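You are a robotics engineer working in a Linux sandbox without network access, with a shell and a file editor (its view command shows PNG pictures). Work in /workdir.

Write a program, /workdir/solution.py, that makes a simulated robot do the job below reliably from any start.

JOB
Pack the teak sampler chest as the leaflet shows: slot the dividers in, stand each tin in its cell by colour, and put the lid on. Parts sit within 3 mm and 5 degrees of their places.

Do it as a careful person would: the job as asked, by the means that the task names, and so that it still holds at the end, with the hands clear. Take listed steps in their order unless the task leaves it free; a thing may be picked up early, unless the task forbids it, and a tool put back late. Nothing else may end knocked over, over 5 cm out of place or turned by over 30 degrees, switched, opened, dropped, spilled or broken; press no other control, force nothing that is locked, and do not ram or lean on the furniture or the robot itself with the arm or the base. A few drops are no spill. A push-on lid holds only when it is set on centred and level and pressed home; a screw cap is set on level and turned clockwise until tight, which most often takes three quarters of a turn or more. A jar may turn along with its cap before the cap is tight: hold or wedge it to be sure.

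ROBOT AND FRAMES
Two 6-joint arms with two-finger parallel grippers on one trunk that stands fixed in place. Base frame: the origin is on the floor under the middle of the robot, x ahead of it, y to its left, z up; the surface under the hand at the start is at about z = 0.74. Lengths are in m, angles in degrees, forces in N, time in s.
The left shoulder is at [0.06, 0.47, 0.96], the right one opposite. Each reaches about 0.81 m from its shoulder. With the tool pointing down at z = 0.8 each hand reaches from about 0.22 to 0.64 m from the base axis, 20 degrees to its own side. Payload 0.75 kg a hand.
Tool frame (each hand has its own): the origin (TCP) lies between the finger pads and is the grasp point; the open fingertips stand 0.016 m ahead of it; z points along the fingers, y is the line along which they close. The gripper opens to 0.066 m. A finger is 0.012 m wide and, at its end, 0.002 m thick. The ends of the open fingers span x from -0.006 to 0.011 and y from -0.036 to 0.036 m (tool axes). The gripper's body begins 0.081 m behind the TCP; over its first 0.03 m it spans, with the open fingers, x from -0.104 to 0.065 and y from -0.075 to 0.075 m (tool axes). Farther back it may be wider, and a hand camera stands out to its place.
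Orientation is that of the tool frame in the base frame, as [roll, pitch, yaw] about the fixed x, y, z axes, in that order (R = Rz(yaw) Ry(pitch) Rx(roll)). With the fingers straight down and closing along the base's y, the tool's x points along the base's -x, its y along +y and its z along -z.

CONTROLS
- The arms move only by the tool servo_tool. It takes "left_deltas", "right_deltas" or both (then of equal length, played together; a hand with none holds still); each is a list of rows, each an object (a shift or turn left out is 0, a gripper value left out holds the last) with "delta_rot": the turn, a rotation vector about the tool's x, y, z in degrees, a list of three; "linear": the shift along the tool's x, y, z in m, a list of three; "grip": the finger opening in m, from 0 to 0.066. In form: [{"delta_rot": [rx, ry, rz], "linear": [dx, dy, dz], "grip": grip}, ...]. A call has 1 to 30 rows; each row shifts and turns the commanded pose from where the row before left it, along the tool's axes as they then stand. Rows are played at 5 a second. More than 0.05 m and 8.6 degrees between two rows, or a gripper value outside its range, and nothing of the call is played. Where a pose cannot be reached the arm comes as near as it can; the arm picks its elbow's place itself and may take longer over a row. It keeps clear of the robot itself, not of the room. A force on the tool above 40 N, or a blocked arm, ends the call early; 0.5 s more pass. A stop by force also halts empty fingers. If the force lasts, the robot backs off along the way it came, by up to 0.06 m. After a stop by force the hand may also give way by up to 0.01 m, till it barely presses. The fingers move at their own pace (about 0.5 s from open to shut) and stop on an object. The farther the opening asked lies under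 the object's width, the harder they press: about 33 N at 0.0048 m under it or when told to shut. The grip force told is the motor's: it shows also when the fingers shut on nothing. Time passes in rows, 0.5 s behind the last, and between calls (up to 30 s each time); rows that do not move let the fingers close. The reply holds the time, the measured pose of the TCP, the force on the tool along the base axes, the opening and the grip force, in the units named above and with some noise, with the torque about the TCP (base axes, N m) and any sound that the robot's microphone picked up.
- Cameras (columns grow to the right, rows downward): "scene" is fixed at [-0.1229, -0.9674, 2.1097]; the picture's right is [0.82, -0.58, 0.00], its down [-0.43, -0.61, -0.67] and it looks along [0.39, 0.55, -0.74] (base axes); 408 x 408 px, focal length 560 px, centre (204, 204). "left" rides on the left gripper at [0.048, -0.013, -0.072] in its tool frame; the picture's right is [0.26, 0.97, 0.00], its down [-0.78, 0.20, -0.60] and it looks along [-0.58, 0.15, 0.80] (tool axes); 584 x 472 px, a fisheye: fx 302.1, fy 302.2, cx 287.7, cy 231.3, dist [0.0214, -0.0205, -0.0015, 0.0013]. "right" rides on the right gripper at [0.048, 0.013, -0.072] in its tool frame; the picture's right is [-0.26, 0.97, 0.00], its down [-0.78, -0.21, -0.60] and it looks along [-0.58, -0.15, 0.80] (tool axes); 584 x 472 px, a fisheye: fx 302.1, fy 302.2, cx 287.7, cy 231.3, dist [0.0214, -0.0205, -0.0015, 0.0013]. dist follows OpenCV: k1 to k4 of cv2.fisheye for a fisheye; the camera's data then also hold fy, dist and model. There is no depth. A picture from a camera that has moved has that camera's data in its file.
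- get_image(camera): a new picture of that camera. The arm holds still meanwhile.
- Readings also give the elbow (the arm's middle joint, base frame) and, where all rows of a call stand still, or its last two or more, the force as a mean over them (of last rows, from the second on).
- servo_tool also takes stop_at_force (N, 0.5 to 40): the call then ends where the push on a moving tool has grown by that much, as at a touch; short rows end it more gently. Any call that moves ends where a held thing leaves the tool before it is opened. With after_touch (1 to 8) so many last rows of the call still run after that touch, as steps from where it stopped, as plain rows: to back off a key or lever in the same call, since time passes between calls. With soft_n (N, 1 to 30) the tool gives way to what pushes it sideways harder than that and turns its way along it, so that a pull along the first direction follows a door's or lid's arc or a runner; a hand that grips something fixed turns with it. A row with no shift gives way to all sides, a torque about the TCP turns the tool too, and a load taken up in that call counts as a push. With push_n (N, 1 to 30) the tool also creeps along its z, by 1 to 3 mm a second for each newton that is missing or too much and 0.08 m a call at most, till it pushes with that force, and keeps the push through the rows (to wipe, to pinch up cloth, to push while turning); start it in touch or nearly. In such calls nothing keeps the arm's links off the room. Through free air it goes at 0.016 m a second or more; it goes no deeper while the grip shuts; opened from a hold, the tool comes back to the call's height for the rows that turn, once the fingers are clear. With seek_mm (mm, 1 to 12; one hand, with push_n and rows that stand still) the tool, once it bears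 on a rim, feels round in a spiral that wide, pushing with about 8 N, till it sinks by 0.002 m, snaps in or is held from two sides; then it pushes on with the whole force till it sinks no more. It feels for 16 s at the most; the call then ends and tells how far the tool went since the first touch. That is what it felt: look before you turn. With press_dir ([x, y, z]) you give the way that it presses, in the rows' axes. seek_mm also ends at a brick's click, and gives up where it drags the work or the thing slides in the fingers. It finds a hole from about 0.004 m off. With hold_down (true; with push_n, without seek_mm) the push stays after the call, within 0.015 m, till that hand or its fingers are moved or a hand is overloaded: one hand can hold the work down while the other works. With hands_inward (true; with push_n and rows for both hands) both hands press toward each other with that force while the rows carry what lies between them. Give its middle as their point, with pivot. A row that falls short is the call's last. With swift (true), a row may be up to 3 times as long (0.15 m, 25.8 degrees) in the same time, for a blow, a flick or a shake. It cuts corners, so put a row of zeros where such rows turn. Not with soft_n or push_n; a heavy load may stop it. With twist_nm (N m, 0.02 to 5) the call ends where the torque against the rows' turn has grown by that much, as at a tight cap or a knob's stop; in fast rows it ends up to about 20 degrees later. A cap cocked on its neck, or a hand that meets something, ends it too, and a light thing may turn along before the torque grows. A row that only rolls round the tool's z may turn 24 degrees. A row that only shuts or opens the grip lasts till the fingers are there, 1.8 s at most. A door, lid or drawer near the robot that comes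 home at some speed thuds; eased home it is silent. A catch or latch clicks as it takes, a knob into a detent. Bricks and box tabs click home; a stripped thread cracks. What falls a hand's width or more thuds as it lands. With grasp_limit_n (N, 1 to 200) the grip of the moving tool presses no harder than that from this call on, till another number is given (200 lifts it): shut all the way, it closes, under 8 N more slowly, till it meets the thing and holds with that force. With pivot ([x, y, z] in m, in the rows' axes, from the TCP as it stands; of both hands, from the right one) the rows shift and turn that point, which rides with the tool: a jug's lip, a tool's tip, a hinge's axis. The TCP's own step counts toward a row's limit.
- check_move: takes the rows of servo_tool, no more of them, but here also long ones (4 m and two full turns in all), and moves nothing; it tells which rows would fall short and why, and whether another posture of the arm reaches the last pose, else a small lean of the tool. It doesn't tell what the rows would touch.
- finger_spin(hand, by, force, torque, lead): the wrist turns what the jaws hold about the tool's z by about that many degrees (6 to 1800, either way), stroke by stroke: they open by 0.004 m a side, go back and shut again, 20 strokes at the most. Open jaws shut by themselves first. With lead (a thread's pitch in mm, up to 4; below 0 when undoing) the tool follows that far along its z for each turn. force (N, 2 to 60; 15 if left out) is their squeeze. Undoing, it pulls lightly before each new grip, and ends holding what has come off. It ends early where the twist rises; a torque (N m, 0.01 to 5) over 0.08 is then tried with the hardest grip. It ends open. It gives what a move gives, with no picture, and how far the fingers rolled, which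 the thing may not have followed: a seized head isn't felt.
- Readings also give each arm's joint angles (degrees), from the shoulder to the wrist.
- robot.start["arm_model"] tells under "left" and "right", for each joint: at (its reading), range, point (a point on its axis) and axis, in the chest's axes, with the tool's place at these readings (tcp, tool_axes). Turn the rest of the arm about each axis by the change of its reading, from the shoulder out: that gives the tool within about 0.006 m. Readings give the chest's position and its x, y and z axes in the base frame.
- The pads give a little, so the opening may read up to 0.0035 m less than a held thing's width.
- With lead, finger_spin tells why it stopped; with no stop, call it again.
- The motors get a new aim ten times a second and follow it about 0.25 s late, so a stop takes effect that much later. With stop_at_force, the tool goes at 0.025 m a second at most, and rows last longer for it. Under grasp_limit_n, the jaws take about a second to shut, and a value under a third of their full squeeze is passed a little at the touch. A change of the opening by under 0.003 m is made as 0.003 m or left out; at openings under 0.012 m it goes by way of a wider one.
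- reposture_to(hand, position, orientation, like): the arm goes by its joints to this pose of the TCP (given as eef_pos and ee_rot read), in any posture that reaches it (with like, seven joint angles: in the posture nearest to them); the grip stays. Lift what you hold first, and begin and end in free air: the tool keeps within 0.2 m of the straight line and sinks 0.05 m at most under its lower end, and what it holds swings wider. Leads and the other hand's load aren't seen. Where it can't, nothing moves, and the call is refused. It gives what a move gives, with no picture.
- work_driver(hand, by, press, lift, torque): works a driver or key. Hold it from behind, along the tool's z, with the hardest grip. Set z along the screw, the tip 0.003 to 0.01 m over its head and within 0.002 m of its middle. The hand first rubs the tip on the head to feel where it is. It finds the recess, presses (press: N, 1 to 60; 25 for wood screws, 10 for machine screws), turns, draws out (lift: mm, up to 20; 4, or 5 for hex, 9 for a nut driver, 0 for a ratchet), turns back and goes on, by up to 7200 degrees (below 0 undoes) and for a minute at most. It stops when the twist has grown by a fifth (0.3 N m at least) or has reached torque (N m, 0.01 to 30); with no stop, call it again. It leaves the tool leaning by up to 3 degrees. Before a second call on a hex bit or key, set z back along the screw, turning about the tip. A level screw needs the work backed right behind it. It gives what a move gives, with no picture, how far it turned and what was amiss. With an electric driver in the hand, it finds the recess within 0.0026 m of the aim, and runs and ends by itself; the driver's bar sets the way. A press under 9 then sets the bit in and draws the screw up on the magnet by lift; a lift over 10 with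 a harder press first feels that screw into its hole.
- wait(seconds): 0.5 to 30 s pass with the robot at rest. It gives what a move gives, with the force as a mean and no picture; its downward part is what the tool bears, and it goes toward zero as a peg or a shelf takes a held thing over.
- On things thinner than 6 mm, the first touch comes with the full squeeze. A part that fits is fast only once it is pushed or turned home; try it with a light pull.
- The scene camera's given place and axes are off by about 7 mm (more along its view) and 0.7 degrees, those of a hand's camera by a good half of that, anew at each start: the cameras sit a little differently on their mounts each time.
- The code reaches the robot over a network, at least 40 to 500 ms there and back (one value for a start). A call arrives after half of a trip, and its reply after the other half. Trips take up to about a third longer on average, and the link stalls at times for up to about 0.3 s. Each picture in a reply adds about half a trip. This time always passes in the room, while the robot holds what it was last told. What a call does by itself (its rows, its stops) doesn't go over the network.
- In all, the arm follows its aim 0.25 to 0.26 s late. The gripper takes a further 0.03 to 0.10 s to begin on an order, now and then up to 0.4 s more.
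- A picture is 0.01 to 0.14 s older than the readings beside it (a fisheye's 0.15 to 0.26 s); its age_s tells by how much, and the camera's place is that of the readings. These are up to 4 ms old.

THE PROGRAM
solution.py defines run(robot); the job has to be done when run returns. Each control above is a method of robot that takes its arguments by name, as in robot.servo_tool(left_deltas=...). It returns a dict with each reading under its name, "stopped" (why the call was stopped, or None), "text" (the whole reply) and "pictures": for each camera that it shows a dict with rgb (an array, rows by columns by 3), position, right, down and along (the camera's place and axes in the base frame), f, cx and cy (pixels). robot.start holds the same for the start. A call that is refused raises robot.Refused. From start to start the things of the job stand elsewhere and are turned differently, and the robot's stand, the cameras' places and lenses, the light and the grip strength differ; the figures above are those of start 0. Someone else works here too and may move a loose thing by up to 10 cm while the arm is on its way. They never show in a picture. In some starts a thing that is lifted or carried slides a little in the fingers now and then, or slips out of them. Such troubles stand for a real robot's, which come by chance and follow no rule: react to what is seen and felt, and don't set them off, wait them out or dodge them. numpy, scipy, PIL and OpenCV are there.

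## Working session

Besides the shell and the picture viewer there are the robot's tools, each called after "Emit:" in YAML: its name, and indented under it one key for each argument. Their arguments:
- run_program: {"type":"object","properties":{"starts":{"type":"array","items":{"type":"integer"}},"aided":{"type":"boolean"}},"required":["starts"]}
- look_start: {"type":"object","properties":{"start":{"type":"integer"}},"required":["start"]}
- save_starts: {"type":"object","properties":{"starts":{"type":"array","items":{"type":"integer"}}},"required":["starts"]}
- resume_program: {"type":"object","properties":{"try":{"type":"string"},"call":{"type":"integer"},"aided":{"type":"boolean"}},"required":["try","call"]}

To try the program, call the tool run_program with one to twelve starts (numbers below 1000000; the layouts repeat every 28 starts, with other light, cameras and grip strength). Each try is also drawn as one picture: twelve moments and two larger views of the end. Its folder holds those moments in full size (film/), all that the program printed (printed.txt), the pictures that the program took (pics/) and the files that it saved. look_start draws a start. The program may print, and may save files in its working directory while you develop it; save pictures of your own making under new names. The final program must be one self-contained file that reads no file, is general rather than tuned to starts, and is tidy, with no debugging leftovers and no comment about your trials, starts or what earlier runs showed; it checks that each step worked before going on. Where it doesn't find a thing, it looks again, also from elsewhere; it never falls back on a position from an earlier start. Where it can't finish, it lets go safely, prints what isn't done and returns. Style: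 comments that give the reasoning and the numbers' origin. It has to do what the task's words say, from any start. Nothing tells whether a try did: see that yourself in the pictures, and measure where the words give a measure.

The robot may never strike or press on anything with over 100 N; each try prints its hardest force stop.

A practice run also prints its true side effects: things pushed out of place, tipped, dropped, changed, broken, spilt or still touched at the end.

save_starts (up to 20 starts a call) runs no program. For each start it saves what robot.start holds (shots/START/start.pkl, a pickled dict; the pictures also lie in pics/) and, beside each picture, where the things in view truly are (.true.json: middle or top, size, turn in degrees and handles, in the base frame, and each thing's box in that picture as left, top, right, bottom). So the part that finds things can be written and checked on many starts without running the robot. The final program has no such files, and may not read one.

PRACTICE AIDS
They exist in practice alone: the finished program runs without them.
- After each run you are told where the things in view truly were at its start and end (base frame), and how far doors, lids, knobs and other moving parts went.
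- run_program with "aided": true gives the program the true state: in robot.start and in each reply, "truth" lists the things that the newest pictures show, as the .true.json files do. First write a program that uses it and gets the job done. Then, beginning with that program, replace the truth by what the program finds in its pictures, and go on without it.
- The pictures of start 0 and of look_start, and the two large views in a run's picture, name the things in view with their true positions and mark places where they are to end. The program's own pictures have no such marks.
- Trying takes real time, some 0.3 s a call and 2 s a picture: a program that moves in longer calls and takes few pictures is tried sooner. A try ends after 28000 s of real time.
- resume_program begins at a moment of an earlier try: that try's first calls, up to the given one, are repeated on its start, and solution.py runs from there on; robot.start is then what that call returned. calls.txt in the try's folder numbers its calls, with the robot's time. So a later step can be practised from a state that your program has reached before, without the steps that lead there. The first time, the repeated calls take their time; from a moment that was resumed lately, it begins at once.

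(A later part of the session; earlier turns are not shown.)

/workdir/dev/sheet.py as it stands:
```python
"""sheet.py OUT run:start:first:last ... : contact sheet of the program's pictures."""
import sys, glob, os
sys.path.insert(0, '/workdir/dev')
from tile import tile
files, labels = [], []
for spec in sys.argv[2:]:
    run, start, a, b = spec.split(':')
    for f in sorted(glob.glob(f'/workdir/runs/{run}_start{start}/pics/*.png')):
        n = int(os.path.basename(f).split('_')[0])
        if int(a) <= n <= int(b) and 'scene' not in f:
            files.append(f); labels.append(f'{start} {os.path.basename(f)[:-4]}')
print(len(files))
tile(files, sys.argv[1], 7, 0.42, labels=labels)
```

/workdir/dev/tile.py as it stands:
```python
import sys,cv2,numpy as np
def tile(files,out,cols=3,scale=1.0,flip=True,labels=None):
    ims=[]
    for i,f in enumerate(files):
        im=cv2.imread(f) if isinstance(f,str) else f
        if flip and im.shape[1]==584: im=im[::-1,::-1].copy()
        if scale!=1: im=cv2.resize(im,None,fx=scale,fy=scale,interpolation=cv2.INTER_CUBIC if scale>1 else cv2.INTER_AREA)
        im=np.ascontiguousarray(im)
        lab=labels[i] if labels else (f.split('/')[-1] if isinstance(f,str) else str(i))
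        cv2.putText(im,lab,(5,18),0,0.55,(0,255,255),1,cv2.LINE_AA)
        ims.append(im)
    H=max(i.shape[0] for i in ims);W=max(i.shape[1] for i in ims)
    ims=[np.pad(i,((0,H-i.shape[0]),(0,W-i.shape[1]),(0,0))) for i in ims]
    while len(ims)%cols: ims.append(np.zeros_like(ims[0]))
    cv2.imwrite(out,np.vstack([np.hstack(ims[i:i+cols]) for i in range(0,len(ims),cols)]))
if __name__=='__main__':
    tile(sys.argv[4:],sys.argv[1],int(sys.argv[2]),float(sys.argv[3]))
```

Emit:
resume_program:
  try: "027_start201"
  call: 428
  aided: true

```text
start 201: the program ran to its end; ended at 522 s after 6 calls; force stops 0; side effects: chest lid is still touched; picture: runs/029_start201/film.png
truly, at the start (base frame, m): teak chest middle [0.495, 0.098, 0.764], turned 9.0 degrees; long divider middle [0.545, 0.288, 0.76], turned 11.0 degrees; short divider middle [0.537, 0.328, 0.76], turned 11.0 degrees; short divider middle [0.552, 0.249, 0.76], turned 11.0 degrees; ginger tin middle [0.585, -0.161, 0.773], turned -55.0 degrees; smoked tin middle [0.507, -0.241, 0.773], turned -89.0 degrees; rosella tin middle [0.583, -0.083, 0.773], turned -72.0 degrees; oolong tin middle [0.505, -0.163, 0.773], turned -106.0 degrees; jasmine tin middle [0.587, -0.239, 0.773], turned -38.0 degrees; pandan tin middle [0.503, -0.085, 0.773], turned -123.0 degrees; teak lid middle [0.518, 0.427, 0.775], turned 11.0 degrees; woodwork tray middle [0.53, 0.362, 0.747], turned -79.0 degrees; tin tray middle [0.545, -0.162, 0.746], turned -89.0 degrees
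truly, at the end (base frame, m): teak chest middle [0.307, -0.002, 0.764], turned -89.0 degrees; long divider middle [0.307, -0.002, 0.768], turned -89.0 degrees; short divider middle [0.308, -0.029, 0.768], turned 1.0 degrees; short divider middle [0.307, 0.025, 0.768], turned 1.0 degrees; ginger tin middle [0.333, 0.052, 0.781], turned -35.0 degrees; smoked tin middle [0.334, -0.001, 0.781], turned -73.0 degrees; rosella tin middle [0.335, -0.054, 0.781], turned -70.0 degrees; oolong tin middle [0.28, 0.051, 0.781], turned -104.0 degrees; jasmine tin middle [0.281, -0.003, 0.781], turned -9.0 degrees; pandan tin middle [0.282, -0.056, 0.781], turned -115.0 degrees; teak lid middle [0.337, 0.194, 0.915], turned -89.0 degrees; tin tray middle [0.545, -0.162, 0.746], turned -89.0 degrees; woodwork tray middle [0.53, 0.364, 0.747], turned -79.0 degrees; chest leaflet middle [0.789, 0.06, 0.873], turned -88.0 degrees
PROBE teak(1.4mm,z0.811,tilt0,turn0) long(0.0mm,z0.768,tilt0,turn0) short+(0.5mm,z0.768,tilt0,turn0) short-(0.5mm,z0.768,tilt1,turn0) ginger(0.5mm,z0.781,tilt0) smoked(0.5mm,z0.781,tilt0) rosella(1.5mm,z0.781,tilt0) oolong(1.1mm,z0.781,tilt0) jasmine(1.1mm,z0.781,tilt0) pandan(1.2mm,z0.781,tilt0)
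```

Emit:
resume_program:
  try: "027_start202"
  call: 473
  aided: true

```text
start 202: the program ran to its end; ended at 728 s after 6 calls; force stops 0; side effects: chest lid is still touched; picture: runs/030_start202/film.png
truly, at the start (base frame, m): teak chest middle [0.539, 0.075, 0.764], turned 12.0 degrees; long divider middle [0.554, 0.305, 0.76], turned 9.0 degrees; short divider middle [0.547, 0.345, 0.76], turned 9.0 degrees; short divider middle [0.56, 0.266, 0.76], turned 9.0 degrees; ginger tin middle [0.584, -0.18, 0.773], turned -58.0 degrees; smoked tin middle [0.501, -0.255, 0.773], turned -92.0 degrees; rosella tin middle [0.587, -0.102, 0.773], turned -75.0 degrees; oolong tin middle [0.504, -0.177, 0.773], turned -109.0 degrees; jasmine tin middle [0.581, -0.258, 0.773], turned -41.0 degrees; pandan tin middle [0.507, -0.099, 0.773], turned -126.0 degrees; teak lid middle [0.531, 0.444, 0.775], turned 9.0 degrees; woodwork tray middle [0.541, 0.379, 0.747], turned -81.0 degrees
truly, at the end (base frame, m): teak chest middle [0.307, -0.002, 0.764], turned 90.0 degrees; long divider middle [0.308, -0.002, 0.768], turned -90.0 degrees; short divider middle [0.307, 0.025, 0.768], turned 0.0 degrees; short divider middle [0.307, -0.028, 0.768], turned 0.0 degrees; ginger tin middle [0.281, -0.055, 0.781], turned -48.0 degrees; smoked tin middle [0.281, -0.001, 0.781], turned -77.0 degrees; rosella tin middle [0.281, 0.052, 0.781], turned 34.0 degrees; oolong tin middle [0.335, -0.055, 0.781], turned -96.0 degrees; jasmine tin middle [0.333, -0.002, 0.781], turned -10.0 degrees; pandan tin middle [0.334, 0.052, 0.781], turned -110.0 degrees; teak lid middle [0.338, 0.194, 0.912], turned -90.0 degrees; tin tray middle [0.544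, -0.179, 0.746], turned -92.0 degrees; woodwork tray middle [0.541, 0.38, 0.747], turned -81.0 degrees; chest leaflet middle [0.811, 0.069, 0.873], turned -88.0 degrees
PROBE teak(1.0mm,z0.811,tilt0,turn0) long(1.0mm,z0.768,tilt0,turn0) short+(0.0mm,z0.768,tilt0,turn0) short-(1.0mm,z0.768,tilt0,turn0) ginger(1.4mm,z0.781,tilt0) smoked(1.4mm,z0.781,tilt0) rosella(1.0mm,z0.781,tilt0) oolong(1.4mm,z0.781,tilt0) jasmine(1.0mm,z0.781,tilt0) pandan(0.0mm,z0.781,tilt0)
```

Emit:
resume_program:
  try: "027_start203"
  call: 392
  aided: true

```text
start 203: the program ran to its end; ended at 515 s after 6 calls; force stops 0; side effects: chest lid is still touched; picture: runs/031_start203/film.png
truly, at the start (base frame, m): teak chest middle [0.501, -0.018, 0.764], turned -178.0 degrees; long divider middle [0.54, 0.156, 0.76], turned -3.0 degrees; short divider middle [0.541, 0.196, 0.76], turned -3.0 degrees; short divider middle [0.538, 0.116, 0.76], turned -3.0 degrees; ginger tin middle [0.569, -0.334, 0.773], turned -56.0 degrees; smoked tin middle [0.488, -0.411, 0.773], turned -90.0 degrees; rosella tin middle [0.569, -0.256, 0.773], turned -73.0 degrees; oolong tin middle [0.489, -0.333, 0.773], turned -107.0 degrees; jasmine tin middle [0.568, -0.412, 0.773], turned -39.0 degrees; pandan tin middle [0.489, -0.255, 0.773], turned -124.0 degrees; teak lid middle [0.546, 0.297, 0.775], turned -3.0 degrees; tin tray middle [0.529, -0.333, 0.746], turned -90.0 degrees; woodwork tray middle [0.543, 0.231, 0.747], turned -93.0 degrees
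truly, at the end (base frame, m): teak chest middle [0.319, -0.009, 0.764], turned -91.0 degrees; long divider middle [0.32, -0.009, 0.768], turned -91.0 degrees; short divider middle [0.32, 0.017, 0.768], turned -1.0 degrees; short divider middle [0.32, -0.037, 0.768], turned -1.0 degrees; ginger tin middle [0.346, 0.045, 0.781], turned -21.0 degrees; smoked tin middle [0.347, -0.009, 0.781], turned -46.0 degrees; rosella tin middle [0.346, -0.064, 0.781], turned -57.0 degrees; oolong tin middle [0.294, 0.046, 0.781], turned -80.0 degrees; jasmine tin middle [0.292, -0.009, 0.781], turned -6.0 degrees; pandan tin middle [0.293, -0.062, 0.781], turned -108.0 degrees; teak lid middle [0.348, 0.187, 0.916], turned -91.0 degrees; tin tray middle [0.529, -0.333, 0.746], turned -90.0 degrees; woodwork tray middle [0.543, 0.231, 0.747], turned -93.0 degrees; chest leaflet middle [0.811, -0.081, 0.873], turned -91.0 degrees; green t-shirt middle [0.517, 0.502, 0.777], its own corners (two of the hem, then the upper outer ends) [[0.507, 0.419, 0.742], [0.489, 0.509, 0.742], [0.618, 0.519, 0.741], [0.442, 0.445, 0.741]], the middle of its top edge [0.586, 0.59, 0.747], 17% lying open
PROBE teak(1.4mm,z0.811,tilt0,turn0) long(1.0mm,z0.768,tilt0,turn0) short-(1.1mm,z0.768,tilt0,turn0) short+(1.8mm,z0.768,tilt0,turn0) ginger(1.1mm,z0.781,tilt0) smoked(1.1mm,z0.781,tilt0) rosella(1.1mm,z0.781,tilt0) oolong(1.2mm,z0.781,tilt0) jasmine(0.5mm,z0.781,tilt0) pandan(2.0mm,z0.781,tilt0)
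```

Emit:
resume_program:
  try: "027_start204"
  call: 364
  aided: true

```text
start 204: the program ran to its end; ended at 576 s after 6 calls; force stops 0; side effects: chest lid is still touched; picture: runs/032_start204/film.png
truly, at the start (base frame, m): teak chest middle [0.58, 0.066, 0.764], turned -174.0 degrees; long divider middle [0.585, 0.237, 0.76], turned 1.0 degrees; short divider middle [0.585, 0.277, 0.76], turned 1.0 degrees; short divider middle [0.586, 0.197, 0.76], turned 1.0 degrees; ginger tin middle [0.587, -0.205, 0.773], turned -53.0 degrees; smoked tin middle [0.511, -0.286, 0.773], turned -87.0 degrees; rosella tin middle [0.584, -0.127, 0.773], turned -70.0 degrees; oolong tin middle [0.507, -0.208, 0.773], turned -104.0 degrees; jasmine tin middle [0.591, -0.283, 0.773], turned -36.0 degrees; pandan tin middle [0.504, -0.13, 0.773], turned -121.0 degrees; teak lid middle [0.583, 0.378, 0.775], turned 1.0 degrees; woodwork tray middle [0.584, 0.312, 0.747], turned -89.0 degrees
truly, at the end (base frame, m): teak chest middle [0.32, 0.0, 0.764], turned 90.0 degrees; long divider middle [0.32, 0.0, 0.768], turned -90.0 degrees; short divider middle [0.321, -0.027, 0.768], turned 0.0 degrees; ginger tin middle [0.294, -0.053, 0.781], turned -36.0 degrees; smoked tin middle [0.294, 0.001, 0.781], turned -59.0 degrees; rosella tin middle [0.295, 0.055, 0.781], turned -63.0 degrees; oolong tin middle [0.348, -0.053, 0.781], turned -94.0 degrees; jasmine tin middle [0.347, 0.0, 0.781], turned -7.0 degrees; pandan tin middle [0.348, 0.054, 0.781], turned -109.0 degrees; teak lid middle [0.349, 0.193, 0.914], turned -90.0 degrees; tin tray middle [0.547, -0.207, 0.746], turned -87.0 degrees; woodwork tray middle [0.584, 0.312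, 0.747], turned -89.0 degrees; chest leaflet middle [0.82, -0.028, 0.873], turned -90.0 degrees
PROBE teak(0.0mm,z0.811,tilt0,turn0) long(0.0mm,z0.768,tilt0,turn0) short+(0.0mm,z0.768,tilt0,turn0) short-(1.0mm,z0.768,tilt0,turn0) smoked(1.4mm,z0.781,tilt0) oolong(1.4mm,z0.781,tilt0) pandan(1.0mm,z0.781,tilt0) ginger(1.4mm,z0.781,tilt0) rosella(2.2mm,z0.781,tilt0) jasmine(0.0mm,z0.781,tilt0)
```

Emit:
resume_program:
  try: "027_start205"
  call: 375
  aided: true

```text
start 205: the program ran to its end; ended at 508 s after 6 calls; force stops 0; side effects: chest lid is still touched; picture: runs/033_start205/film.png
truly, at the start (base frame, m): teak chest middle [0.524, -0.016, 0.764], turned 22.0 degrees; long divider middle [0.57, 0.207, 0.76], turned 6.0 degrees; short divider middle [0.565, 0.247, 0.76], turned 6.0 degrees; short divider middle [0.574, 0.167, 0.76], turned 6.0 degrees; ginger tin middle [0.582, -0.269, 0.773], turned -46.0 degrees; smoked tin middle [0.517, -0.36, 0.773], turned -80.0 degrees; rosella tin middle [0.569, -0.193, 0.773], turned -63.0 degrees; oolong tin middle [0.504, -0.283, 0.773], turned -97.0 degrees; jasmine tin middle [0.596, -0.346, 0.773], turned -29.0 degrees; pandan tin middle [0.49, -0.206, 0.773], turned -114.0 degrees; teak lid middle [0.555, 0.347, 0.775], turned 6.0 degrees; woodwork tray middle [0.562, 0.281, 0.747], turned -84.0 degrees; tin tray middle [0.543, -0.276, 0.746], turned -80.0 degrees; green t-shirt middle [0.517, 0.552, 0.777], its own corners (two of the hem, then the upper outer ends) [[0.507, 0.469, 0.742], [0.489, 0.559, 0.742], [0.618, 0.569, 0.741], [0.442, 0.495, 0.741]], the middle of its top edge [0.586, 0.64, 0.747], 17% lying open
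truly, at the end (base frame, m): teak chest middle [0.307, -0.008, 0.764], turned 87.0 degrees; long divider middle [0.307, -0.008, 0.768], turned -93.0 degrees; short divider middle [0.305, -0.035, 0.768], turned -3.0 degrees; short divider middle [0.309, 0.019, 0.768], turned -3.0 degrees; ginger tin middle [0.277, -0.06, 0.781], turned -27.0 degrees; smoked tin middle [0.28, -0.007, 0.781], turned -52.0 degrees; rosella tin middle [0.284, 0.048, 0.781], turned -53.0 degrees; oolong tin middle [0.331, -0.063, 0.781], turned -71.0 degrees; jasmine tin middle [0.334, -0.008, 0.781], turned -3.0 degrees; pandan tin middle [0.337, 0.045, 0.781], turned -99.0 degrees; teak lid middle [0.335, 0.187, 0.914], turned -93.0 degrees; tin tray middle [0.543, -0.276, 0.746], turned -80.0 degrees; woodwork tray middle [0.561, 0.283, 0.747], turned -84.0 degrees; chest leaflet middle [0.803, -0.09, 0.873], turned -89.0 degrees; green t-shirt middle [0.517, 0.552, 0.777], its own corners (two of the hem, then the upper outer ends) [[0.507, 0.469, 0.742], [0.489, 0.559, 0.742], [0.618, 0.569, 0.741], [0.442, 0.495, 0.741]], the middle of its top edge [0.586, 0.64, 0.747], 17% lying open
PROBE teak(1.4mm,z0.811,tilt0,turn0) long(0.0mm,z0.768,tilt0,turn0) short-(0.6mm,z0.768,tilt0,turn0) short+(0.6mm,z0.768,tilt0,turn0) ginger(0.6mm,z0.781,tilt0) smoked(0.4mm,z0.781,tilt0) rosella(1.3mm,z0.781,tilt0) oolong(0.4mm,z0.781,tilt0) jasmine(1.4mm,z0.781,tilt0) pandan(0.5mm,z0.781,tilt0)
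```

Emit:
resume_program:
  try: "027_start206"
  call: 424
  aided: true

```text
start 206: the program ran to its end; ended at 691 s after 6 calls; force stops 0; side effects: chest lid is still touched; picture: runs/034_start206/film.png
truly, at the start (base frame, m): teak chest middle [0.571, -0.045, 0.764], turned -23.0 degrees; long divider middle [0.568, 0.209, 0.76], turned -4.0 degrees; short divider middle [0.571, 0.248, 0.76], turned -4.0 degrees; short divider middle [0.565, 0.169, 0.76], turned -4.0 degrees; ginger tin middle [0.581, -0.315, 0.773], turned -58.0 degrees; smoked tin middle [0.498, -0.39, 0.773], turned -92.0 degrees; rosella tin middle [0.584, -0.237, 0.773], turned -75.0 degrees; oolong tin middle [0.501, -0.312, 0.773], turned -109.0 degrees; jasmine tin middle [0.578, -0.393, 0.773], turned -41.0 degrees; pandan tin middle [0.504, -0.234, 0.773], turned -126.0 degrees; teak lid middle [0.578, 0.349, 0.775], turned -4.0 degrees; tin tray middle [0.541, -0.313, 0.746], turned -92.0 degrees; woodwork tray middle [0.573, 0.283, 0.747], turned -94.0 degrees
truly, at the end (base frame, m): teak chest middle [0.309, -0.003, 0.764], turned -89.0 degrees; long divider middle [0.309, -0.003, 0.768], turned -89.0 degrees; short divider middle [0.31, -0.029, 0.768], turned 1.0 degrees; short divider middle [0.309, 0.025, 0.768], turned 1.0 degrees; ginger tin middle [0.335, 0.053, 0.781], turned -28.0 degrees; smoked tin middle [0.336, -0.002, 0.781], turned -65.0 degrees; rosella tin middle [0.338, -0.056, 0.781], turned -53.0 degrees; oolong tin middle [0.282, 0.051, 0.781], turned -78.0 degrees; jasmine tin middle [0.282, -0.003, 0.781], turned -11.0 degrees; pandan tin middle [0.283, -0.057, 0.781], turned -117.0 degrees; teak lid middle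 [0.343, 0.201, 0.918], turned -89.0 degrees; tin tray middle [0.541, -0.313, 0.746], turned -92.0 degrees; woodwork tray middle [0.573, 0.286, 0.747], turned -95.0 degrees; chest leaflet middle [0.809, 0.029, 0.873], turned -90.0 degrees; green t-shirt middle [0.517, 0.552, 0.777], its own corners (two of the hem, then the upper outer ends) [[0.507, 0.469, 0.742], [0.489, 0.559, 0.742], [0.618, 0.569, 0.741], [0.442, 0.495, 0.741]], the middle of its top edge [0.586, 0.64, 0.747], 17% lying open
PROBE teak(1.4mm,z0.811,tilt0,turn0) long(0.0mm,z0.768,tilt0,turn0) short+(1.1mm,z0.768,tilt0,turn0) short-(1.1mm,z0.768,tilt0,turn0) ginger(1.5mm,z0.781,tilt0) smoked(0.5mm,z0.781,tilt0) rosella(1.2mm,z0.781,tilt0) oolong(1.1mm,z0.781,tilt0) jasmine(0.5mm,z0.781,tilt0) pandan(0.5mm,z0.781,tilt0)
```

Emit:
resume_program:
  try: "027_start207"
  call: 441
  aided: true

```text
start 207: the program ran to its end; ended at 631 s after 6 calls; force stops 0; side effects: chest lid is still touched; picture: runs/035_start207/film.png
truly, at the start (base frame, m): teak chest middle [0.568, -0.091, 0.764], turned 1.0 degrees; long divider middle [0.536, 0.125, 0.76], turned 8.0 degrees; short divider middle [0.531, 0.165, 0.76], turned 8.0 degrees; short divider middle [0.541, 0.085, 0.76], turned 8.0 degrees; ginger tin middle [0.602, -0.343, 0.773], turned -47.0 degrees; smoked tin middle [0.536, -0.433, 0.773], turned -81.0 degrees; rosella tin middle [0.589, -0.266, 0.773], turned -64.0 degrees; oolong tin middle [0.523, -0.356, 0.773], turned -98.0 degrees; jasmine tin middle [0.614, -0.42, 0.773], turned -30.0 degrees; pandan tin middle [0.51, -0.279, 0.773], turned -115.0 degrees; teak lid middle [0.517, 0.265, 0.775], turned 8.0 degrees; woodwork tray middle [0.526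, 0.199, 0.747], turned -82.0 degrees; tin tray middle [0.562, -0.349, 0.746], turned -81.0 degrees
truly, at the end (base frame, m): teak chest middle [0.31, -0.004, 0.764], turned 89.0 degrees; long divider middle [0.31, -0.005, 0.768], turned -90.0 degrees; short divider middle [0.31, -0.031, 0.768], turned 0.0 degrees; short divider middle [0.31, 0.022, 0.768], turned -1.0 degrees; ginger tin middle [0.284, -0.058, 0.781], turned -20.0 degrees; smoked tin middle [0.284, -0.003, 0.781], turned -35.0 degrees; rosella tin middle [0.283, 0.05, 0.781], turned -35.0 degrees; oolong tin middle [0.337, -0.058, 0.781], turned -68.0 degrees; jasmine tin middle [0.337, -0.004, 0.781], turned 17.0 degrees; pandan tin middle [0.338, 0.051, 0.781], turned -100.0 degrees; teak lid middle [0.339, 0.191, 0.915], turned -91.0 degrees; tin tray middle [0.562, -0.349, 0.746], turned -81.0 degrees; woodwork tray middle [0.525, 0.202, 0.747], turned -82.0 degrees; chest leaflet middle [0.803, -0.083, 0.873], turned -89.0 degrees; green t-shirt middle [0.517, 0.502, 0.777], its own corners (two of the hem, then the upper outer ends) [[0.507, 0.419, 0.742], [0.489, 0.509, 0.742], [0.618, 0.519, 0.741], [0.442, 0.445, 0.741]], the middle of its top edge [0.586, 0.59, 0.747], 17% lying open
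PROBE teak(1.0mm,z0.811,tilt0,turn0) long(1.0mm,z0.768,tilt0,turn1) short-(0.5mm,z0.768,tilt0,turn1) short+(1.1mm,z0.768,tilt0,turn0) ginger(2.0mm,z0.781,tilt0) smoked(1.1mm,z0.781,tilt0) rosella(1.1mm,z0.781,tilt0) oolong(1.1mm,z0.781,tilt0) jasmine(0.5mm,z0.781,tilt0) pandan(1.5mm,z0.781,tilt0)
```

Emit:
resume_program:
  try: "027_start208"
  call: 399
  aided: true

```text
start 208: the program ran to its end; ended at 605 s after 6 calls; force stops 0; side effects: chest lid is still touched; picture: runs/036_start208/film.png
truly, at the start (base frame, m): teak chest middle [0.542, 0.067, 0.764], turned -170.0 degrees; long divider middle [0.528, 0.248, 0.76], turned 2.0 degrees; short divider middle [0.526, 0.288, 0.76], turned 2.0 degrees; short divider middle [0.53, 0.208, 0.76], turned 2.0 degrees; ginger tin middle [0.595, -0.198, 0.773], turned -51.0 degrees; smoked tin middle [0.522, -0.283, 0.773], turned -85.0 degrees; rosella tin middle [0.588, -0.12, 0.773], turned -68.0 degrees; oolong tin middle [0.515, -0.205, 0.773], turned -102.0 degrees; jasmine tin middle [0.601, -0.276, 0.773], turned -34.0 degrees; pandan tin middle [0.508, -0.127, 0.773], turned -119.0 degrees; teak lid middle [0.522, 0.389, 0.775], turned 2.0 degrees; woodwork tray middle [0.525, 0.323, 0.747], turned -88.0 degrees
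truly, at the end (base frame, m): teak chest middle [0.304, -0.004, 0.764], turned 90.0 degrees; long divider middle [0.304, -0.004, 0.768], turned -90.0 degrees; short divider middle [0.304, 0.023, 0.768], turned 0.0 degrees; short divider middle [0.304, -0.031, 0.768], turned 0.0 degrees; ginger tin middle [0.278, -0.058, 0.781], turned -33.0 degrees; smoked tin middle [0.277, -0.004, 0.781], turned -57.0 degrees; rosella tin middle [0.279, 0.05, 0.781], turned -54.0 degrees; oolong tin middle [0.332, -0.058, 0.781], turned -88.0 degrees; jasmine tin middle [0.331, -0.003, 0.781], turned -11.0 degrees; pandan tin middle [0.331, 0.051, 0.781], turned -122.0 degrees; teak lid middle [0.336, 0.194, 0.913], turned -90.0 degrees; tin tray middle [0.555, -0.202, 0.746], turned -85.0 degrees; woodwork tray middle [0.524, 0.329, 0.747], turned -88.0 degrees; chest leaflet middle [0.81, 0.017, 0.873], turned -90.0 degrees
PROBE teak(1.0mm,z0.811,tilt0,turn0) long(0.0mm,z0.768,tilt0,turn0) short+(0.0mm,z0.768,tilt0,turn0) short-(0.0mm,z0.768,tilt0,turn0) ginger(1.0mm,z0.781,tilt0) smoked(0.0mm,z0.781,tilt0) rosella(2.0mm,z0.781,tilt0) oolong(1.0mm,z0.781,tilt0) jasmine(1.0mm,z0.781,tilt0) pandan(1.0mm,z0.781,tilt0)
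```

Emit:
resume_program:
  try: "027_start209"
  call: 439
  aided: true

```text
start 209: the program ran to its end; ended at 529 s after 6 calls; force stops 0; side effects: chest lid is still touched; picture: runs/037_start209/film.png
truly, at the start (base frame, m): teak chest middle [0.569, 0.023, 0.764], turned -113.0 degrees; long divider middle [0.544, 0.23, 0.76], turned -7.0 degrees; short divider middle [0.549, 0.27, 0.76], turned -7.0 degrees; short divider middle [0.539, 0.191, 0.76], turned -7.0 degrees; ginger tin middle [0.587, -0.262, 0.773], turned -70.0 degrees; smoked tin middle [0.49, -0.318, 0.773], turned -104.0 degrees; rosella tin middle [0.606, -0.186, 0.773], turned -87.0 degrees; oolong tin middle [0.51, -0.242, 0.773], turned -121.0 degrees; jasmine tin middle [0.568, -0.338, 0.773], turned -53.0 degrees; pandan tin middle [0.529, -0.167, 0.773], turned -138.0 degrees; teak lid middle [0.561, 0.37, 0.775], turned -7.0 degrees; woodwork tray middle [0.553, 0.305, 0.747], turned -97.0 degrees; tin tray middle [0.548, -0.252, 0.746], turned -104.0 degrees
truly, at the end (base frame, m): teak chest middle [0.299, -0.01, 0.764], turned -90.0 degrees; long divider middle [0.299, -0.01, 0.768], turned -90.0 degrees; short divider middle [0.3, -0.037, 0.768], turned 0.0 degrees; short divider middle [0.3, 0.017, 0.768], turned 0.0 degrees; ginger tin middle [0.327, 0.043, 0.781], turned -52.0 degrees; smoked tin middle [0.327, -0.009, 0.781], turned -77.0 degrees; rosella tin middle [0.327, -0.063, 0.781], turned -72.0 degrees; oolong tin middle [0.273, 0.045, 0.781], turned -104.0 degrees; jasmine tin middle [0.273, -0.01, 0.781], turned -27.0 degrees; pandan tin middle [0.273, -0.064, 0.781], turned -124.0 degrees; teak lid middle [0.331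, 0.19, 0.914], turned -91.0 degrees; tin tray middle [0.548, -0.252, 0.746], turned -104.0 degrees; woodwork tray middle [0.553, 0.306, 0.747], turned -97.0 degrees; chest leaflet middle [0.817, 0.073, 0.873], turned -89.0 degrees
PROBE teak(1.0mm,z0.811,tilt0,turn0) long(0.0mm,z0.768,tilt0,turn0) short+(1.0mm,z0.768,tilt0,turn0) short-(1.0mm,z0.768,tilt0,turn0) ginger(1.4mm,z0.781,tilt0) smoked(1.4mm,z0.781,tilt0) rosella(1.4mm,z0.781,tilt0) oolong(1.4mm,z0.781,tilt0) jasmine(1.0mm,z0.781,tilt0) pandan(1.0mm,z0.781,tilt0)
```

Emit:
resume_program:
  try: "027_start210"
  call: 439
  aided: true

```text
start 210: the program ran to its end; ended at 552 s after 6 calls; force stops 0; side effects: chest lid is still touched; picture: runs/038_start210/film.png
truly, at the start (base frame, m): teak chest middle [0.565, 0.04, 0.764], turned -90.0 degrees; long divider middle [0.586, 0.223, 0.76], turned 2.0 degrees; short divider middle [0.584, 0.263, 0.76], turned 2.0 degrees; short divider middle [0.587, 0.183, 0.76], turned 2.0 degrees; ginger tin middle [0.607, -0.21, 0.773], turned -44.0 degrees; smoked tin middle [0.545, -0.303, 0.773], turned -78.0 degrees; rosella tin middle [0.591, -0.134, 0.773], turned -61.0 degrees; oolong tin middle [0.529, -0.227, 0.773], turned -95.0 degrees; jasmine tin middle [0.623, -0.287, 0.773], turned -27.0 degrees; pandan tin middle [0.513, -0.15, 0.773], turned -112.0 degrees; teak lid middle [0.581, 0.364, 0.775], turned 2.0 degrees; tin tray middle [0.568, -0.218, 0.746], turned -78.0 degrees; woodwork tray middle [0.583, 0.298, 0.747], turned -88.0 degrees
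truly, at the end (base frame, m): teak chest middle [0.306, -0.016, 0.764], turned -93.0 degrees; long divider middle [0.306, -0.016, 0.768], turned -93.0 degrees; short divider middle [0.307, 0.012, 0.768], turned -3.0 degrees; short divider middle [0.305, -0.043, 0.768], turned -2.0 degrees; ginger tin middle [0.336, 0.038, 0.781], turned -28.0 degrees; smoked tin middle [0.333, -0.017, 0.781], turned -50.0 degrees; rosella tin middle [0.33, -0.07, 0.781], turned -49.0 degrees; oolong tin middle [0.281, 0.039, 0.781], turned -85.0 degrees; jasmine tin middle [0.279, -0.013, 0.781], turned 3.0 degrees; pandan tin middle [0.277, -0.067, 0.781], turned -103.0 degrees; teak lid middle [0.337, 0.185, 0.913], turned -93.0 degrees; tin tray middle [0.568, -0.219, 0.746], turned -78.0 degrees; woodwork tray middle [0.583, 0.299, 0.747], turned -88.0 degrees; chest leaflet middle [0.812, 0.008, 0.873], turned -90.0 degrees
PROBE teak(1.0mm,z0.813,tilt0,turn0) long(0.0mm,z0.768,tilt0,turn0) short-(1.1mm,z0.768,tilt0,turn0) short+(0.4mm,z0.768,tilt0,turn1) ginger(1.5mm,z0.781,tilt0) smoked(0.4mm,z0.781,tilt0) rosella(1.3mm,z0.781,tilt0) oolong(0.9mm,z0.781,tilt0) jasmine(1.6mm,z0.781,tilt0) pandan(1.7mm,z0.781,tilt0)
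```

Emit:
resume_program:
  try: "027_start211"
  call: 388
  aided: true

```text
start 211: the program ran to its end; ended at 498 s after 6 calls; force stops 0; side effects: chest lid is still touched; picture: runs/039_start211/film.png
truly, at the start (base frame, m): teak chest middle [0.541, 0.085, 0.764], turned -109.0 degrees; long divider middle [0.582, 0.294, 0.76], turned -1.0 degrees; short divider middle [0.582, 0.334, 0.76], turned -1.0 degrees; short divider middle [0.581, 0.254, 0.76], turned -1.0 degrees; ginger tin middle [0.596, -0.217, 0.773], turned -57.0 degrees; smoked tin middle [0.515, -0.294, 0.773], turned -91.0 degrees; rosella tin middle [0.597, -0.139, 0.773], turned -74.0 degrees; oolong tin middle [0.516, -0.216, 0.773], turned -108.0 degrees; jasmine tin middle [0.595, -0.295, 0.773], turned -40.0 degrees; pandan tin middle [0.517, -0.138, 0.773], turned -125.0 degrees; teak lid middle [0.583, 0.435, 0.775], turned -1.0 degrees; tin tray middle [0.556, -0.216, 0.746], turned -91.0 degrees; woodwork tray middle [0.582, 0.369, 0.747], turned -91.0 degrees
truly, at the end (base frame, m): teak chest middle [0.326, -0.003, 0.764], turned -90.0 degrees; long divider middle [0.326, -0.003, 0.768], turned -90.0 degrees; short divider middle [0.327, -0.029, 0.768], turned 0.0 degrees; short divider middle [0.326, 0.024, 0.768], turned 0.0 degrees; ginger tin middle [0.354, 0.052, 0.781], turned -40.0 degrees; smoked tin middle [0.353, -0.003, 0.781], turned -60.0 degrees; rosella tin middle [0.354, -0.057, 0.781], turned -52.0 degrees; oolong tin middle [0.299, 0.051, 0.781], turned -92.0 degrees; jasmine tin middle [0.3, -0.002, 0.781], turned -8.0 degrees; pandan tin middle [0.3, -0.055, 0.781], turned -107.0 degrees; teak lid middle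 [0.352, 0.191, 0.914], turned -90.0 degrees; tin tray middle [0.556, -0.217, 0.746], turned -91.0 degrees; woodwork tray middle [0.582, 0.369, 0.747], turned -91.0 degrees; chest leaflet middle [0.806, 0.067, 0.873], turned -91.0 degrees
PROBE teak(0.0mm,z0.811,tilt0,turn0) long(0.0mm,z0.768,tilt0,turn0) short+(1.4mm,z0.768,tilt0,turn0) short-(0.0mm,z0.768,tilt0,turn0) ginger(1.4mm,z0.781,tilt0) smoked(0.0mm,z0.781,tilt0) rosella(1.0mm,z0.781,tilt0) oolong(0.0mm,z0.781,tilt0) jasmine(1.4mm,z0.781,tilt0) pandan(2.2mm,z0.781,tilt0)
```

```bash
cd /workdir && cp solution.py dev/probe_lid_off.py && cp out/solution_final.py solution.py && cmp solution.py runs/027_start200/solution.py && echo restored; python3 dev/sheet.py out/s201.png 027:201:91:155; python3 dev/sheet.py out/s207b.png 027:207:330:456
```

```text
restored
28
45
```

Emit:
run_program:
  starts: [212,213,214,215,216,217,218,219,220,221,222,223]

```text
start 212: the program ran to its end; ended at 579 s after 475 calls; force stops 0; side effects: none; picture: runs/040_start212/film.png
truly, at the start (base frame, m): teak chest middle [0.578, -0.055, 0.764], turned -74.0 degrees; long divider middle [0.54, 0.156, 0.76], turned -7.0 degrees; short divider middle [0.545, 0.196, 0.76], turned -7.0 degrees; short divider middle [0.535, 0.116, 0.76], turned -7.0 degrees; ginger tin middle [0.594, -0.318, 0.773], turned -49.0 degrees; smoked tin middle [0.523, -0.405, 0.773], turned -83.0 degrees; rosella tin middle [0.584, -0.241, 0.773], turned -66.0 degrees; oolong tin middle [0.514, -0.328, 0.773], turned -100.0 degrees; jasmine tin middle [0.603, -0.396, 0.773], turned -32.0 degrees; pandan tin middle [0.505, -0.251, 0.773], turned -117.0 degrees; teak lid middle [0.558, 0.296, 0.775], turned -7.0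 degrees; woodwork tray middle [0.55, 0.23, 0.747], turned -97.0 degrees; tin tray middle [0.554, -0.323, 0.746], turned -83.0 degrees
truly, at the end (base frame, m): teak chest middle [0.314, -0.007, 0.764], turned -90.0 degrees; teak lid middle [0.315, -0.007, 0.811], turned -90.0 degrees; green t-shirt middle [0.517, 0.503, 0.777], its own corners (two of the hem, then the upper outer ends) [[0.507, 0.419, 0.742], [0.489, 0.51, 0.742], [0.618, 0.519, 0.741], [0.442, 0.445, 0.741]], the middle of its top edge [0.586, 0.591, 0.747], 17% lying open; tin tray middle [0.554, -0.323, 0.746], turned -83.0 degrees; woodwork tray middle [0.549, 0.229, 0.747], turned -97.0 degrees
The chest is packed and closed; the tins were measured within 1.2 mm of their places.

start 213: the program ran to its end; ended at 528 s after 390 calls; force stops 0; side effects: none; picture: runs/040_start213/film.png
truly, at the start (base frame, m): teak chest middle [0.527, 0.034, 0.764], turned 163.0 degrees; long divider middle [0.567, 0.246, 0.76], turned 1.0 degrees; short divider middle [0.566, 0.286, 0.76], turned 1.0 degrees; short divider middle [0.568, 0.206, 0.76], turned 1.0 degrees; ginger tin middle [0.579, -0.23, 0.773], turned -45.0 degrees; smoked tin middle [0.516, -0.322, 0.773], turned -79.0 degrees; rosella tin middle [0.564, -0.154, 0.773], turned -62.0 degrees; oolong tin middle [0.501, -0.246, 0.773], turned -96.0 degrees; jasmine tin middle [0.594, -0.307, 0.773], turned -28.0 degrees; pandan tin middle [0.486, -0.169, 0.773], turned -113.0 degrees; teak lid middle [0.563, 0.387, 0.775], turned 1.0 degrees; tin tray middle [0.54, -0.238, 0.746], turned -79.0 degrees; woodwork tray middle [0.565, 0.321, 0.747], turned -89.0 degrees
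truly, at the end (base frame, m): teak chest middle [0.303, -0.014, 0.764], turned 88.0 degrees; teak lid middle [0.303, -0.014, 0.811], turned -92.0 degrees; tin tray middle [0.54, -0.238, 0.746], turned -79.0 degrees; woodwork tray middle [0.565, 0.319, 0.747], turned -89.0 degrees; green t-shirt middle [0.517, 0.602, 0.777], its own corners (two of the hem, then the upper outer ends) [[0.507, 0.519, 0.742], [0.489, 0.609, 0.742], [0.618, 0.619, 0.741], [0.442, 0.545, 0.741]], the middle of its top edge [0.586, 0.69, 0.747], 17% lying open
The chest is packed and closed; the tins were measured within 1.2 mm of their places.

start 214: the program ran to its end; ended at 505 s after 385 calls; force stops 0; side effects: none; picture: runs/040_start214/film.png
truly, at the start (base frame, m): teak chest middle [0.553, -0.046, 0.764], turned 24.0 degrees; long divider middle [0.573, 0.165, 0.76], turned 1.0 degrees; short divider middle [0.572, 0.205, 0.76], turned 1.0 degrees; short divider middle [0.574, 0.125, 0.76], turned 1.0 degrees; ginger tin middle [0.575, -0.313, 0.773], turned -50.0 degrees; smoked tin middle [0.503, -0.399, 0.773], turned -84.0 degrees; rosella tin middle [0.566, -0.235, 0.773], turned -67.0 degrees; oolong tin middle [0.495, -0.321, 0.773], turned -101.0 degrees; jasmine tin middle [0.583, -0.39, 0.773], turned -33.0 degrees; pandan tin middle [0.487, -0.244, 0.773], turned -118.0 degrees; teak lid middle [0.57, 0.306, 0.775], turned 1.0 degrees; tin tray middle [0.535, -0.317, 0.746], turned -84.0 degrees; woodwork tray middle [0.571, 0.24, 0.747], turned -89.0 degrees
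truly, at the end (base frame, m): teak chest middle [0.314, -0.007, 0.764], turned 92.0 degrees; teak lid middle [0.314, -0.007, 0.811], turned -88.0 degrees; tin tray middle [0.535, -0.317, 0.746], turned -84.0 degrees; green t-shirt middle [0.517, 0.502, 0.777], its own corners (two of the hem, then the upper outer ends) [[0.507, 0.419, 0.742], [0.489, 0.509, 0.742], [0.618, 0.519, 0.741], [0.442, 0.445, 0.741]], the middle of its top edge [0.586, 0.59, 0.747], 17% lying open; woodwork tray middle [0.571, 0.239, 0.747], turned -89.0 degrees
The chest is packed and closed; the tins were measured within 1.6 mm of their places.

start 215: the program ran to its end; ended at 774 s after 604 calls; force stops 0; side effects: none; picture: runs/040_start215/film.png
truly, at the start (base frame, m): teak chest middle [0.587, -0.032, 0.764], turned -84.0 degrees; long divider middle [0.577, 0.171, 0.76], turned 1.0 degrees; short divider middle [0.576, 0.211, 0.76], turned 1.0 degrees; short divider middle [0.578, 0.131, 0.76], turned 1.0 degrees; ginger tin middle [0.593, -0.277, 0.773], turned -47.0 degrees; smoked tin middle [0.527, -0.367, 0.773], turned -81.0 degrees; rosella tin middle [0.58, -0.2, 0.773], turned -64.0 degrees; oolong tin middle [0.514, -0.29, 0.773], turned -98.0 degrees; jasmine tin middle [0.606, -0.354, 0.773], turned -30.0 degrees; pandan tin middle [0.502, -0.213, 0.773], turned -115.0 degrees; teak lid middle [0.573, 0.312, 0.775], turned 1.0 degrees
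truly, at the end (base frame, m): teak chest middle [0.309, -0.003, 0.764], turned -91.0 degrees; teak lid middle [0.31, -0.004, 0.811], turned -91.0 degrees; tin tray middle [0.554, -0.283, 0.746], turned -81.0 degrees; green t-shirt middle [0.517, 0.552, 0.777], its own corners (two of the hem, then the upper outer ends) [[0.507, 0.469, 0.742], [0.489, 0.559, 0.742], [0.618, 0.569, 0.741], [0.442, 0.495, 0.741]], the middle of its top edge [0.586, 0.64, 0.747], 17% lying open; woodwork tray middle [0.575, 0.251, 0.747], turned -89.0 degrees
The chest is packed and closed; the tins were measured within 1.7 mm of their places.

start 216: the program ran to its end; ended at 542 s after 410 calls; force stops 0; side effects: none; picture: runs/040_start216/film.png
truly, at the start (base frame, m): teak chest middle [0.527, 0.079, 0.764], turned -176.0 degrees; long divider middle [0.553, 0.292, 0.76], turned 16.0 degrees; short divider middle [0.543, 0.33, 0.76], turned 16.0 degrees; short divider middle [0.564, 0.253, 0.76], turned 16.0 degrees; ginger tin middle [0.577, -0.213, 0.773], turned -64.0 degrees; smoked tin middle [0.488, -0.28, 0.773], turned -98.0 degrees; rosella tin middle [0.587, -0.136, 0.773], turned -81.0 degrees; oolong tin middle [0.498, -0.203, 0.773], turned -115.0 degrees; jasmine tin middle [0.567, -0.291, 0.773], turned -47.0 degrees; pandan tin middle [0.508, -0.126, 0.773], turned -132.0 degrees; teak lid middle [0.515, 0.428, 0.775], turned 16.0 degrees; woodwork tray middle [0.533, 0.364, 0.747], turned -74.0 degrees; tin tray middle [0.537, -0.208, 0.746], turned -98.0 degrees
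truly, at the end (base frame, m): teak chest middle [0.298, -0.011, 0.764], turned 90.0 degrees; teak lid middle [0.298, -0.012, 0.811], turned -90.0 degrees; woodwork tray middle [0.533, 0.365, 0.747], turned -75.0 degrees; tin tray middle [0.537, -0.208, 0.746], turned -98.0 degrees; green t-shirt middle [0.517, 0.652, 0.777], its own corners (two of the hem, then the upper outer ends) [[0.507, 0.569, 0.742], [0.489, 0.659, 0.742], [0.618, 0.669, 0.741], [0.442, 0.595, 0.741]], the middle of its top edge [0.586, 0.74, 0.747], 17% lying open
The chest is packed and closed; the tins were measured within 1.2 mm of their places.

start 217: the program ran to its end; ended at 543 s after 418 calls; force stops 0; side effects: none; picture: runs/040_start217/film.png
truly, at the start (base frame, m): teak chest middle [0.549, 0.043, 0.764], turned 62.0 degrees; long divider middle [0.536, 0.255, 0.76], turned -9.0 degrees; short divider middle [0.542, 0.294, 0.76], turned -9.0 degrees; short divider middle [0.53, 0.215, 0.76], turned -9.0 degrees; ginger tin middle [0.586, -0.228, 0.773], turned -52.0 degrees; smoked tin middle [0.512, -0.311, 0.773], turned -86.0 degrees; rosella tin middle [0.581, -0.15, 0.773], turned -69.0 degrees; oolong tin middle [0.507, -0.233, 0.773], turned -103.0 degrees; jasmine tin middle [0.592, -0.306, 0.773], turned -35.0 degrees; pandan tin middle [0.501, -0.155, 0.773], turned -120.0 degrees; teak lid middle [0.557, 0.394, 0.775], turned -9.0 degrees; woodwork tray middle [0.548, 0.329, 0.747], turned -99.0 degrees
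truly, at the end (base frame, m): teak chest middle [0.305, -0.001, 0.764], turned 90.0 degrees; teak lid middle [0.306, -0.001, 0.811], turned -90.0 degrees; woodwork tray middle [0.547, 0.328, 0.747], turned -99.0 degrees; tin tray middle [0.547, -0.23, 0.746], turned -86.0 degrees; green t-shirt middle [0.517, 0.602, 0.777], its own corners (two of the hem, then the upper outer ends) [[0.507, 0.519, 0.742], [0.489, 0.609, 0.742], [0.618, 0.619, 0.741], [0.442, 0.545, 0.741]], the middle of its top edge [0.586, 0.69, 0.747], 17% lying open
The chest is packed and closed; the tins were measured within 1.0 mm of their places.

start 218: the program ran to its end; ended at 579 s after 377 calls; force stops 0; side effects: none; picture: runs/040_start218/film.png
truly, at the start (base frame, m): teak chest middle [0.517, 0.014, 0.764], turned 3.0 degrees; long divider middle [0.578, 0.224, 0.76], turned 7.0 degrees; short divider middle [0.574, 0.264, 0.76], turned 7.0 degrees; short divider middle [0.583, 0.184, 0.76], turned 7.0 degrees; ginger tin middle [0.58, -0.228, 0.773], turned -62.0 degrees; smoked tin middle [0.493, -0.297, 0.773], turned -96.0 degrees; rosella tin middle [0.588, -0.15, 0.773], turned -79.0 degrees; oolong tin middle [0.501, -0.22, 0.773], turned -113.0 degrees; jasmine tin middle [0.572, -0.305, 0.773], turned -45.0 degrees; pandan tin middle [0.509, -0.142, 0.773], turned -130.0 degrees; teak lid middle [0.562, 0.364, 0.775], turned 7.0 degrees; woodwork tray middle [0.57, 0.298, 0.747], turned -83.0 degrees; tin tray middle [0.54, -0.224, 0.746], turned -96.0 degrees
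truly, at the end (base frame, m): teak chest middle [0.313, 0.0, 0.764], turned -89.0 degrees; teak lid middle [0.313, 0.0, 0.811], turned -89.0 degrees; tin tray middle [0.54, -0.224, 0.746], turned -96.0 degrees; woodwork tray middle [0.569, 0.304, 0.747], turned -84.0 degrees; green t-shirt middle [0.517, 0.603, 0.777], its own corners (two of the hem, then the upper outer ends) [[0.507, 0.519, 0.742], [0.489, 0.61, 0.742], [0.618, 0.619, 0.741], [0.442, 0.545, 0.741]], the middle of its top edge [0.586, 0.691, 0.747], 17% lying open
The chest is packed and closed; the tins were measured within 1.4 mm of their places.

start 219: the program ran to its end; ended at 734 s after 455 calls; force stops 0; side effects: none; picture: runs/040_start219/film.png
truly, at the start (base frame, m): teak chest middle [0.573, 0.024, 0.764], turned -23.0 degrees; long divider middle [0.528, 0.236, 0.76], turned 1.0 degrees; short divider middle [0.527, 0.276, 0.76], turned 1.0 degrees; short divider middle [0.529, 0.196, 0.76], turned 1.0 degrees; ginger tin middle [0.589, -0.251, 0.773], turned -56.0 degrees; smoked tin middle [0.508, -0.328, 0.773], turned -90.0 degrees; rosella tin middle [0.589, -0.173, 0.773], turned -73.0 degrees; oolong tin middle [0.509, -0.25, 0.773], turned -107.0 degrees; jasmine tin middle [0.588, -0.329, 0.773], turned -39.0 degrees; pandan tin middle [0.509, -0.172, 0.773], turned -124.0 degrees; teak lid middle [0.526, 0.377, 0.775], turned 1.0 degrees; woodwork tray middle [0.527, 0.311, 0.747], turned -89.0 degrees
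truly, at the end (base frame, m): teak chest middle [0.312, 0.0, 0.764], turned -89.0 degrees; teak lid middle [0.313, -0.001, 0.811], turned -89.0 degrees; woodwork tray middle [0.527, 0.312, 0.747], turned -89.0 degrees; tin tray middle [0.549, -0.251, 0.746], turned -90.0 degrees; green t-shirt middle [0.517, 0.602, 0.777], its own corners (two of the hem, then the upper outer ends) [[0.507, 0.519, 0.742], [0.489, 0.609, 0.742], [0.618, 0.619, 0.741], [0.442, 0.545, 0.741]], the middle of its top edge [0.586, 0.69, 0.747], 17% lying open
The chest is packed and closed; the tins were measured within 1.2 mm of their places.

start 220: the program ran to its end; ended at 566 s after 427 calls; force stops 0; side effects: none; picture: runs/040_start220/film.png
truly, at the start (base frame, m): teak chest middle [0.582, 0.031, 0.764], turned -141.0 degrees; long divider middle [0.542, 0.231, 0.76], turned -1.0 degrees; short divider middle [0.542, 0.271, 0.76], turned -1.0 degrees; short divider middle [0.541, 0.191, 0.76], turned -1.0 degrees; ginger tin middle [0.6, -0.249, 0.773], turned -47.0 degrees; smoked tin middle [0.534, -0.339, 0.773], turned -81.0 degrees; rosella tin middle [0.587, -0.172, 0.773], turned -64.0 degrees; oolong tin middle [0.521, -0.262, 0.773], turned -98.0 degrees; jasmine tin middle [0.613, -0.326, 0.773], turned -30.0 degrees; pandan tin middle [0.508, -0.185, 0.773], turned -115.0 degrees; teak lid middle [0.543, 0.372, 0.775], turned -1.0 degrees; tin tray middle [0.56, -0.256, 0.746], turned -81.0 degrees; woodwork tray middle [0.543, 0.306, 0.747], turned -91.0 degrees
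truly, at the end (base frame, m): teak chest middle [0.315, -0.005, 0.764], turned -90.0 degrees; teak lid middle [0.315, -0.006, 0.811], turned -90.0 degrees; woodwork tray middle [0.543, 0.306, 0.747], turned -91.0 degrees; tin tray middle [0.56, -0.256, 0.746], turned -81.0 degrees
The chest is packed and closed; the tins were measured within 1.5 mm of their places.

start 221: the program ran to its end; ended at 739 s after 500 calls; force stops 0; side effects: none; picture: runs/040_start221/film.png
truly, at the start (base frame, m): teak chest middle [0.554, 0.019, 0.764], turned 180.0 degrees; long divider middle [0.548, 0.245, 0.76], turned 17.0 degrees; short divider middle [0.537, 0.283, 0.76], turned 17.0 degrees; short divider middle [0.56, 0.207, 0.76], turned 17.0 degrees; ginger tin middle [0.584, -0.252, 0.773], turned -44.0 degrees; smoked tin middle [0.522, -0.345, 0.773], turned -78.0 degrees; rosella tin middle [0.568, -0.175, 0.773], turned -61.0 degrees; oolong tin middle [0.506, -0.268, 0.773], turned -95.0 degrees; jasmine tin middle [0.601, -0.328, 0.773], turned -27.0 degrees; pandan tin middle [0.49, -0.192, 0.773], turned -112.0 degrees; teak lid middle [0.507, 0.38, 0.775], turned 17.0 degrees
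truly, at the end (base frame, m): teak chest middle [0.317, 0.004, 0.764], turned 91.0 degrees; teak lid middle [0.318, 0.004, 0.811], turned -89.0 degrees; woodwork tray middle [0.525, 0.319, 0.747], turned -73.0 degrees; tin tray middle [0.545, -0.26, 0.746], turned -78.0 degrees; green t-shirt middle [0.517, 0.602, 0.777], its own corners (two of the hem, then the upper outer ends) [[0.507, 0.519, 0.742], [0.489, 0.609, 0.742], [0.618, 0.619, 0.741], [0.442, 0.545, 0.741]], the middle of its top edge [0.586, 0.69, 0.747], 17% lying open
The chest is packed and closed; the tins were measured within 1.6 mm of their places.

start 222: the program ran to its end; ended at 673 s after 426 calls; force stops 0; side effects: none; picture: runs/040_start222/film.png
truly, at the start (base frame, m): teak chest middle [0.532, 0.033, 0.764], turned -84.0 degrees; long divider middle [0.545, 0.226, 0.76], turned 1.0 degrees; short divider middle [0.544, 0.266, 0.76], turned 1.0 degrees; short divider middle [0.546, 0.186, 0.76], turned 1.0 degrees; ginger tin middle [0.607, -0.237, 0.773], turned -35.0 degrees; smoked tin middle [0.559, -0.338, 0.773], turned -69.0 degrees; rosella tin middle [0.579, -0.164, 0.773], turned -52.0 degrees; oolong tin middle [0.532, -0.265, 0.773], turned -86.0 degrees; jasmine tin middle [0.634, -0.31, 0.773], turned -18.0 degrees; pandan tin middle [0.505, -0.192, 0.773], turned -103.0 degrees; teak lid middle [0.541, 0.367, 0.775], turned 1.0 degrees
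truly, at the end (base frame, m): teak chest middle [0.317, -0.005, 0.764], turned -90.0 degrees; teak lid middle [0.317, -0.005, 0.811], turned -90.0 degrees; woodwork tray middle [0.543, 0.301, 0.747], turned -89.0 degrees; tin tray middle [0.569, -0.251, 0.746], turned -69.0 degrees; green t-shirt middle [0.517, 0.602, 0.777], its own corners (two of the hem, then the upper outer ends) [[0.507, 0.519, 0.742], [0.489, 0.609, 0.742], [0.618, 0.619, 0.741], [0.442, 0.545, 0.741]], the middle of its top edge [0.586, 0.69, 0.747], 17% lying open
The chest is packed and closed; the tins were measured within 1.3 mm of their places.

start 223: the program ran to its end; ended at 524 s after 437 calls; force stops 0; side effects: none; picture: runs/040_start223/film.png
truly, at the start (base frame, m): teak chest middle [0.577, 0.068, 0.764], turned 94.0 degrees; long divider middle [0.545, 0.28, 0.76], turned 0.0 degrees; short divider middle [0.545, 0.32, 0.76], turned 0.0 degrees; short divider middle [0.545, 0.24, 0.76], turned 0.0 degrees; ginger tin middle [0.584, -0.18, 0.773], turned -60.0 degrees; smoked tin middle [0.499, -0.253, 0.773], turned -94.0 degrees; rosella tin middle [0.589, -0.102, 0.773], turned -77.0 degrees; oolong tin middle [0.504, -0.175, 0.773], turned -111.0 degrees; jasmine tin middle [0.579, -0.258, 0.773], turned -43.0 degrees; pandan tin middle [0.51, -0.097, 0.773], turned -128.0 degrees; teak lid middle [0.546, 0.421, 0.775], turned 0.0 degrees; green t-shirt middle [0.517, 0.652, 0.777], its own corners (two of the hem, then the upper outer ends) [[0.507, 0.569, 0.742], [0.489, 0.659, 0.742], [0.618, 0.669, 0.741], [0.442, 0.595, 0.741]], the middle of its top edge [0.586, 0.74, 0.747], 17% lying open
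truly, at the end (base frame, m): teak chest middle [0.31, -0.008, 0.764], turned 91.0 degrees; teak lid middle [0.31, -0.009, 0.811], turned -89.0 degrees; woodwork tray middle [0.545, 0.355, 0.747], turned -90.0 degrees; tin tray middle [0.544, -0.177, 0.746], turned -94.0 degrees; green t-shirt middle [0.517, 0.652, 0.777], its own corners (two of the hem, then the upper outer ends) [[0.507, 0.569, 0.742], [0.489, 0.659, 0.742], [0.618, 0.669, 0.741], [0.442, 0.595, 0.741]], the middle of its top edge [0.586, 0.74, 0.747], 17% lying open
The chest is packed and closed; the tins were measured within 1.6 mm of their places.
```

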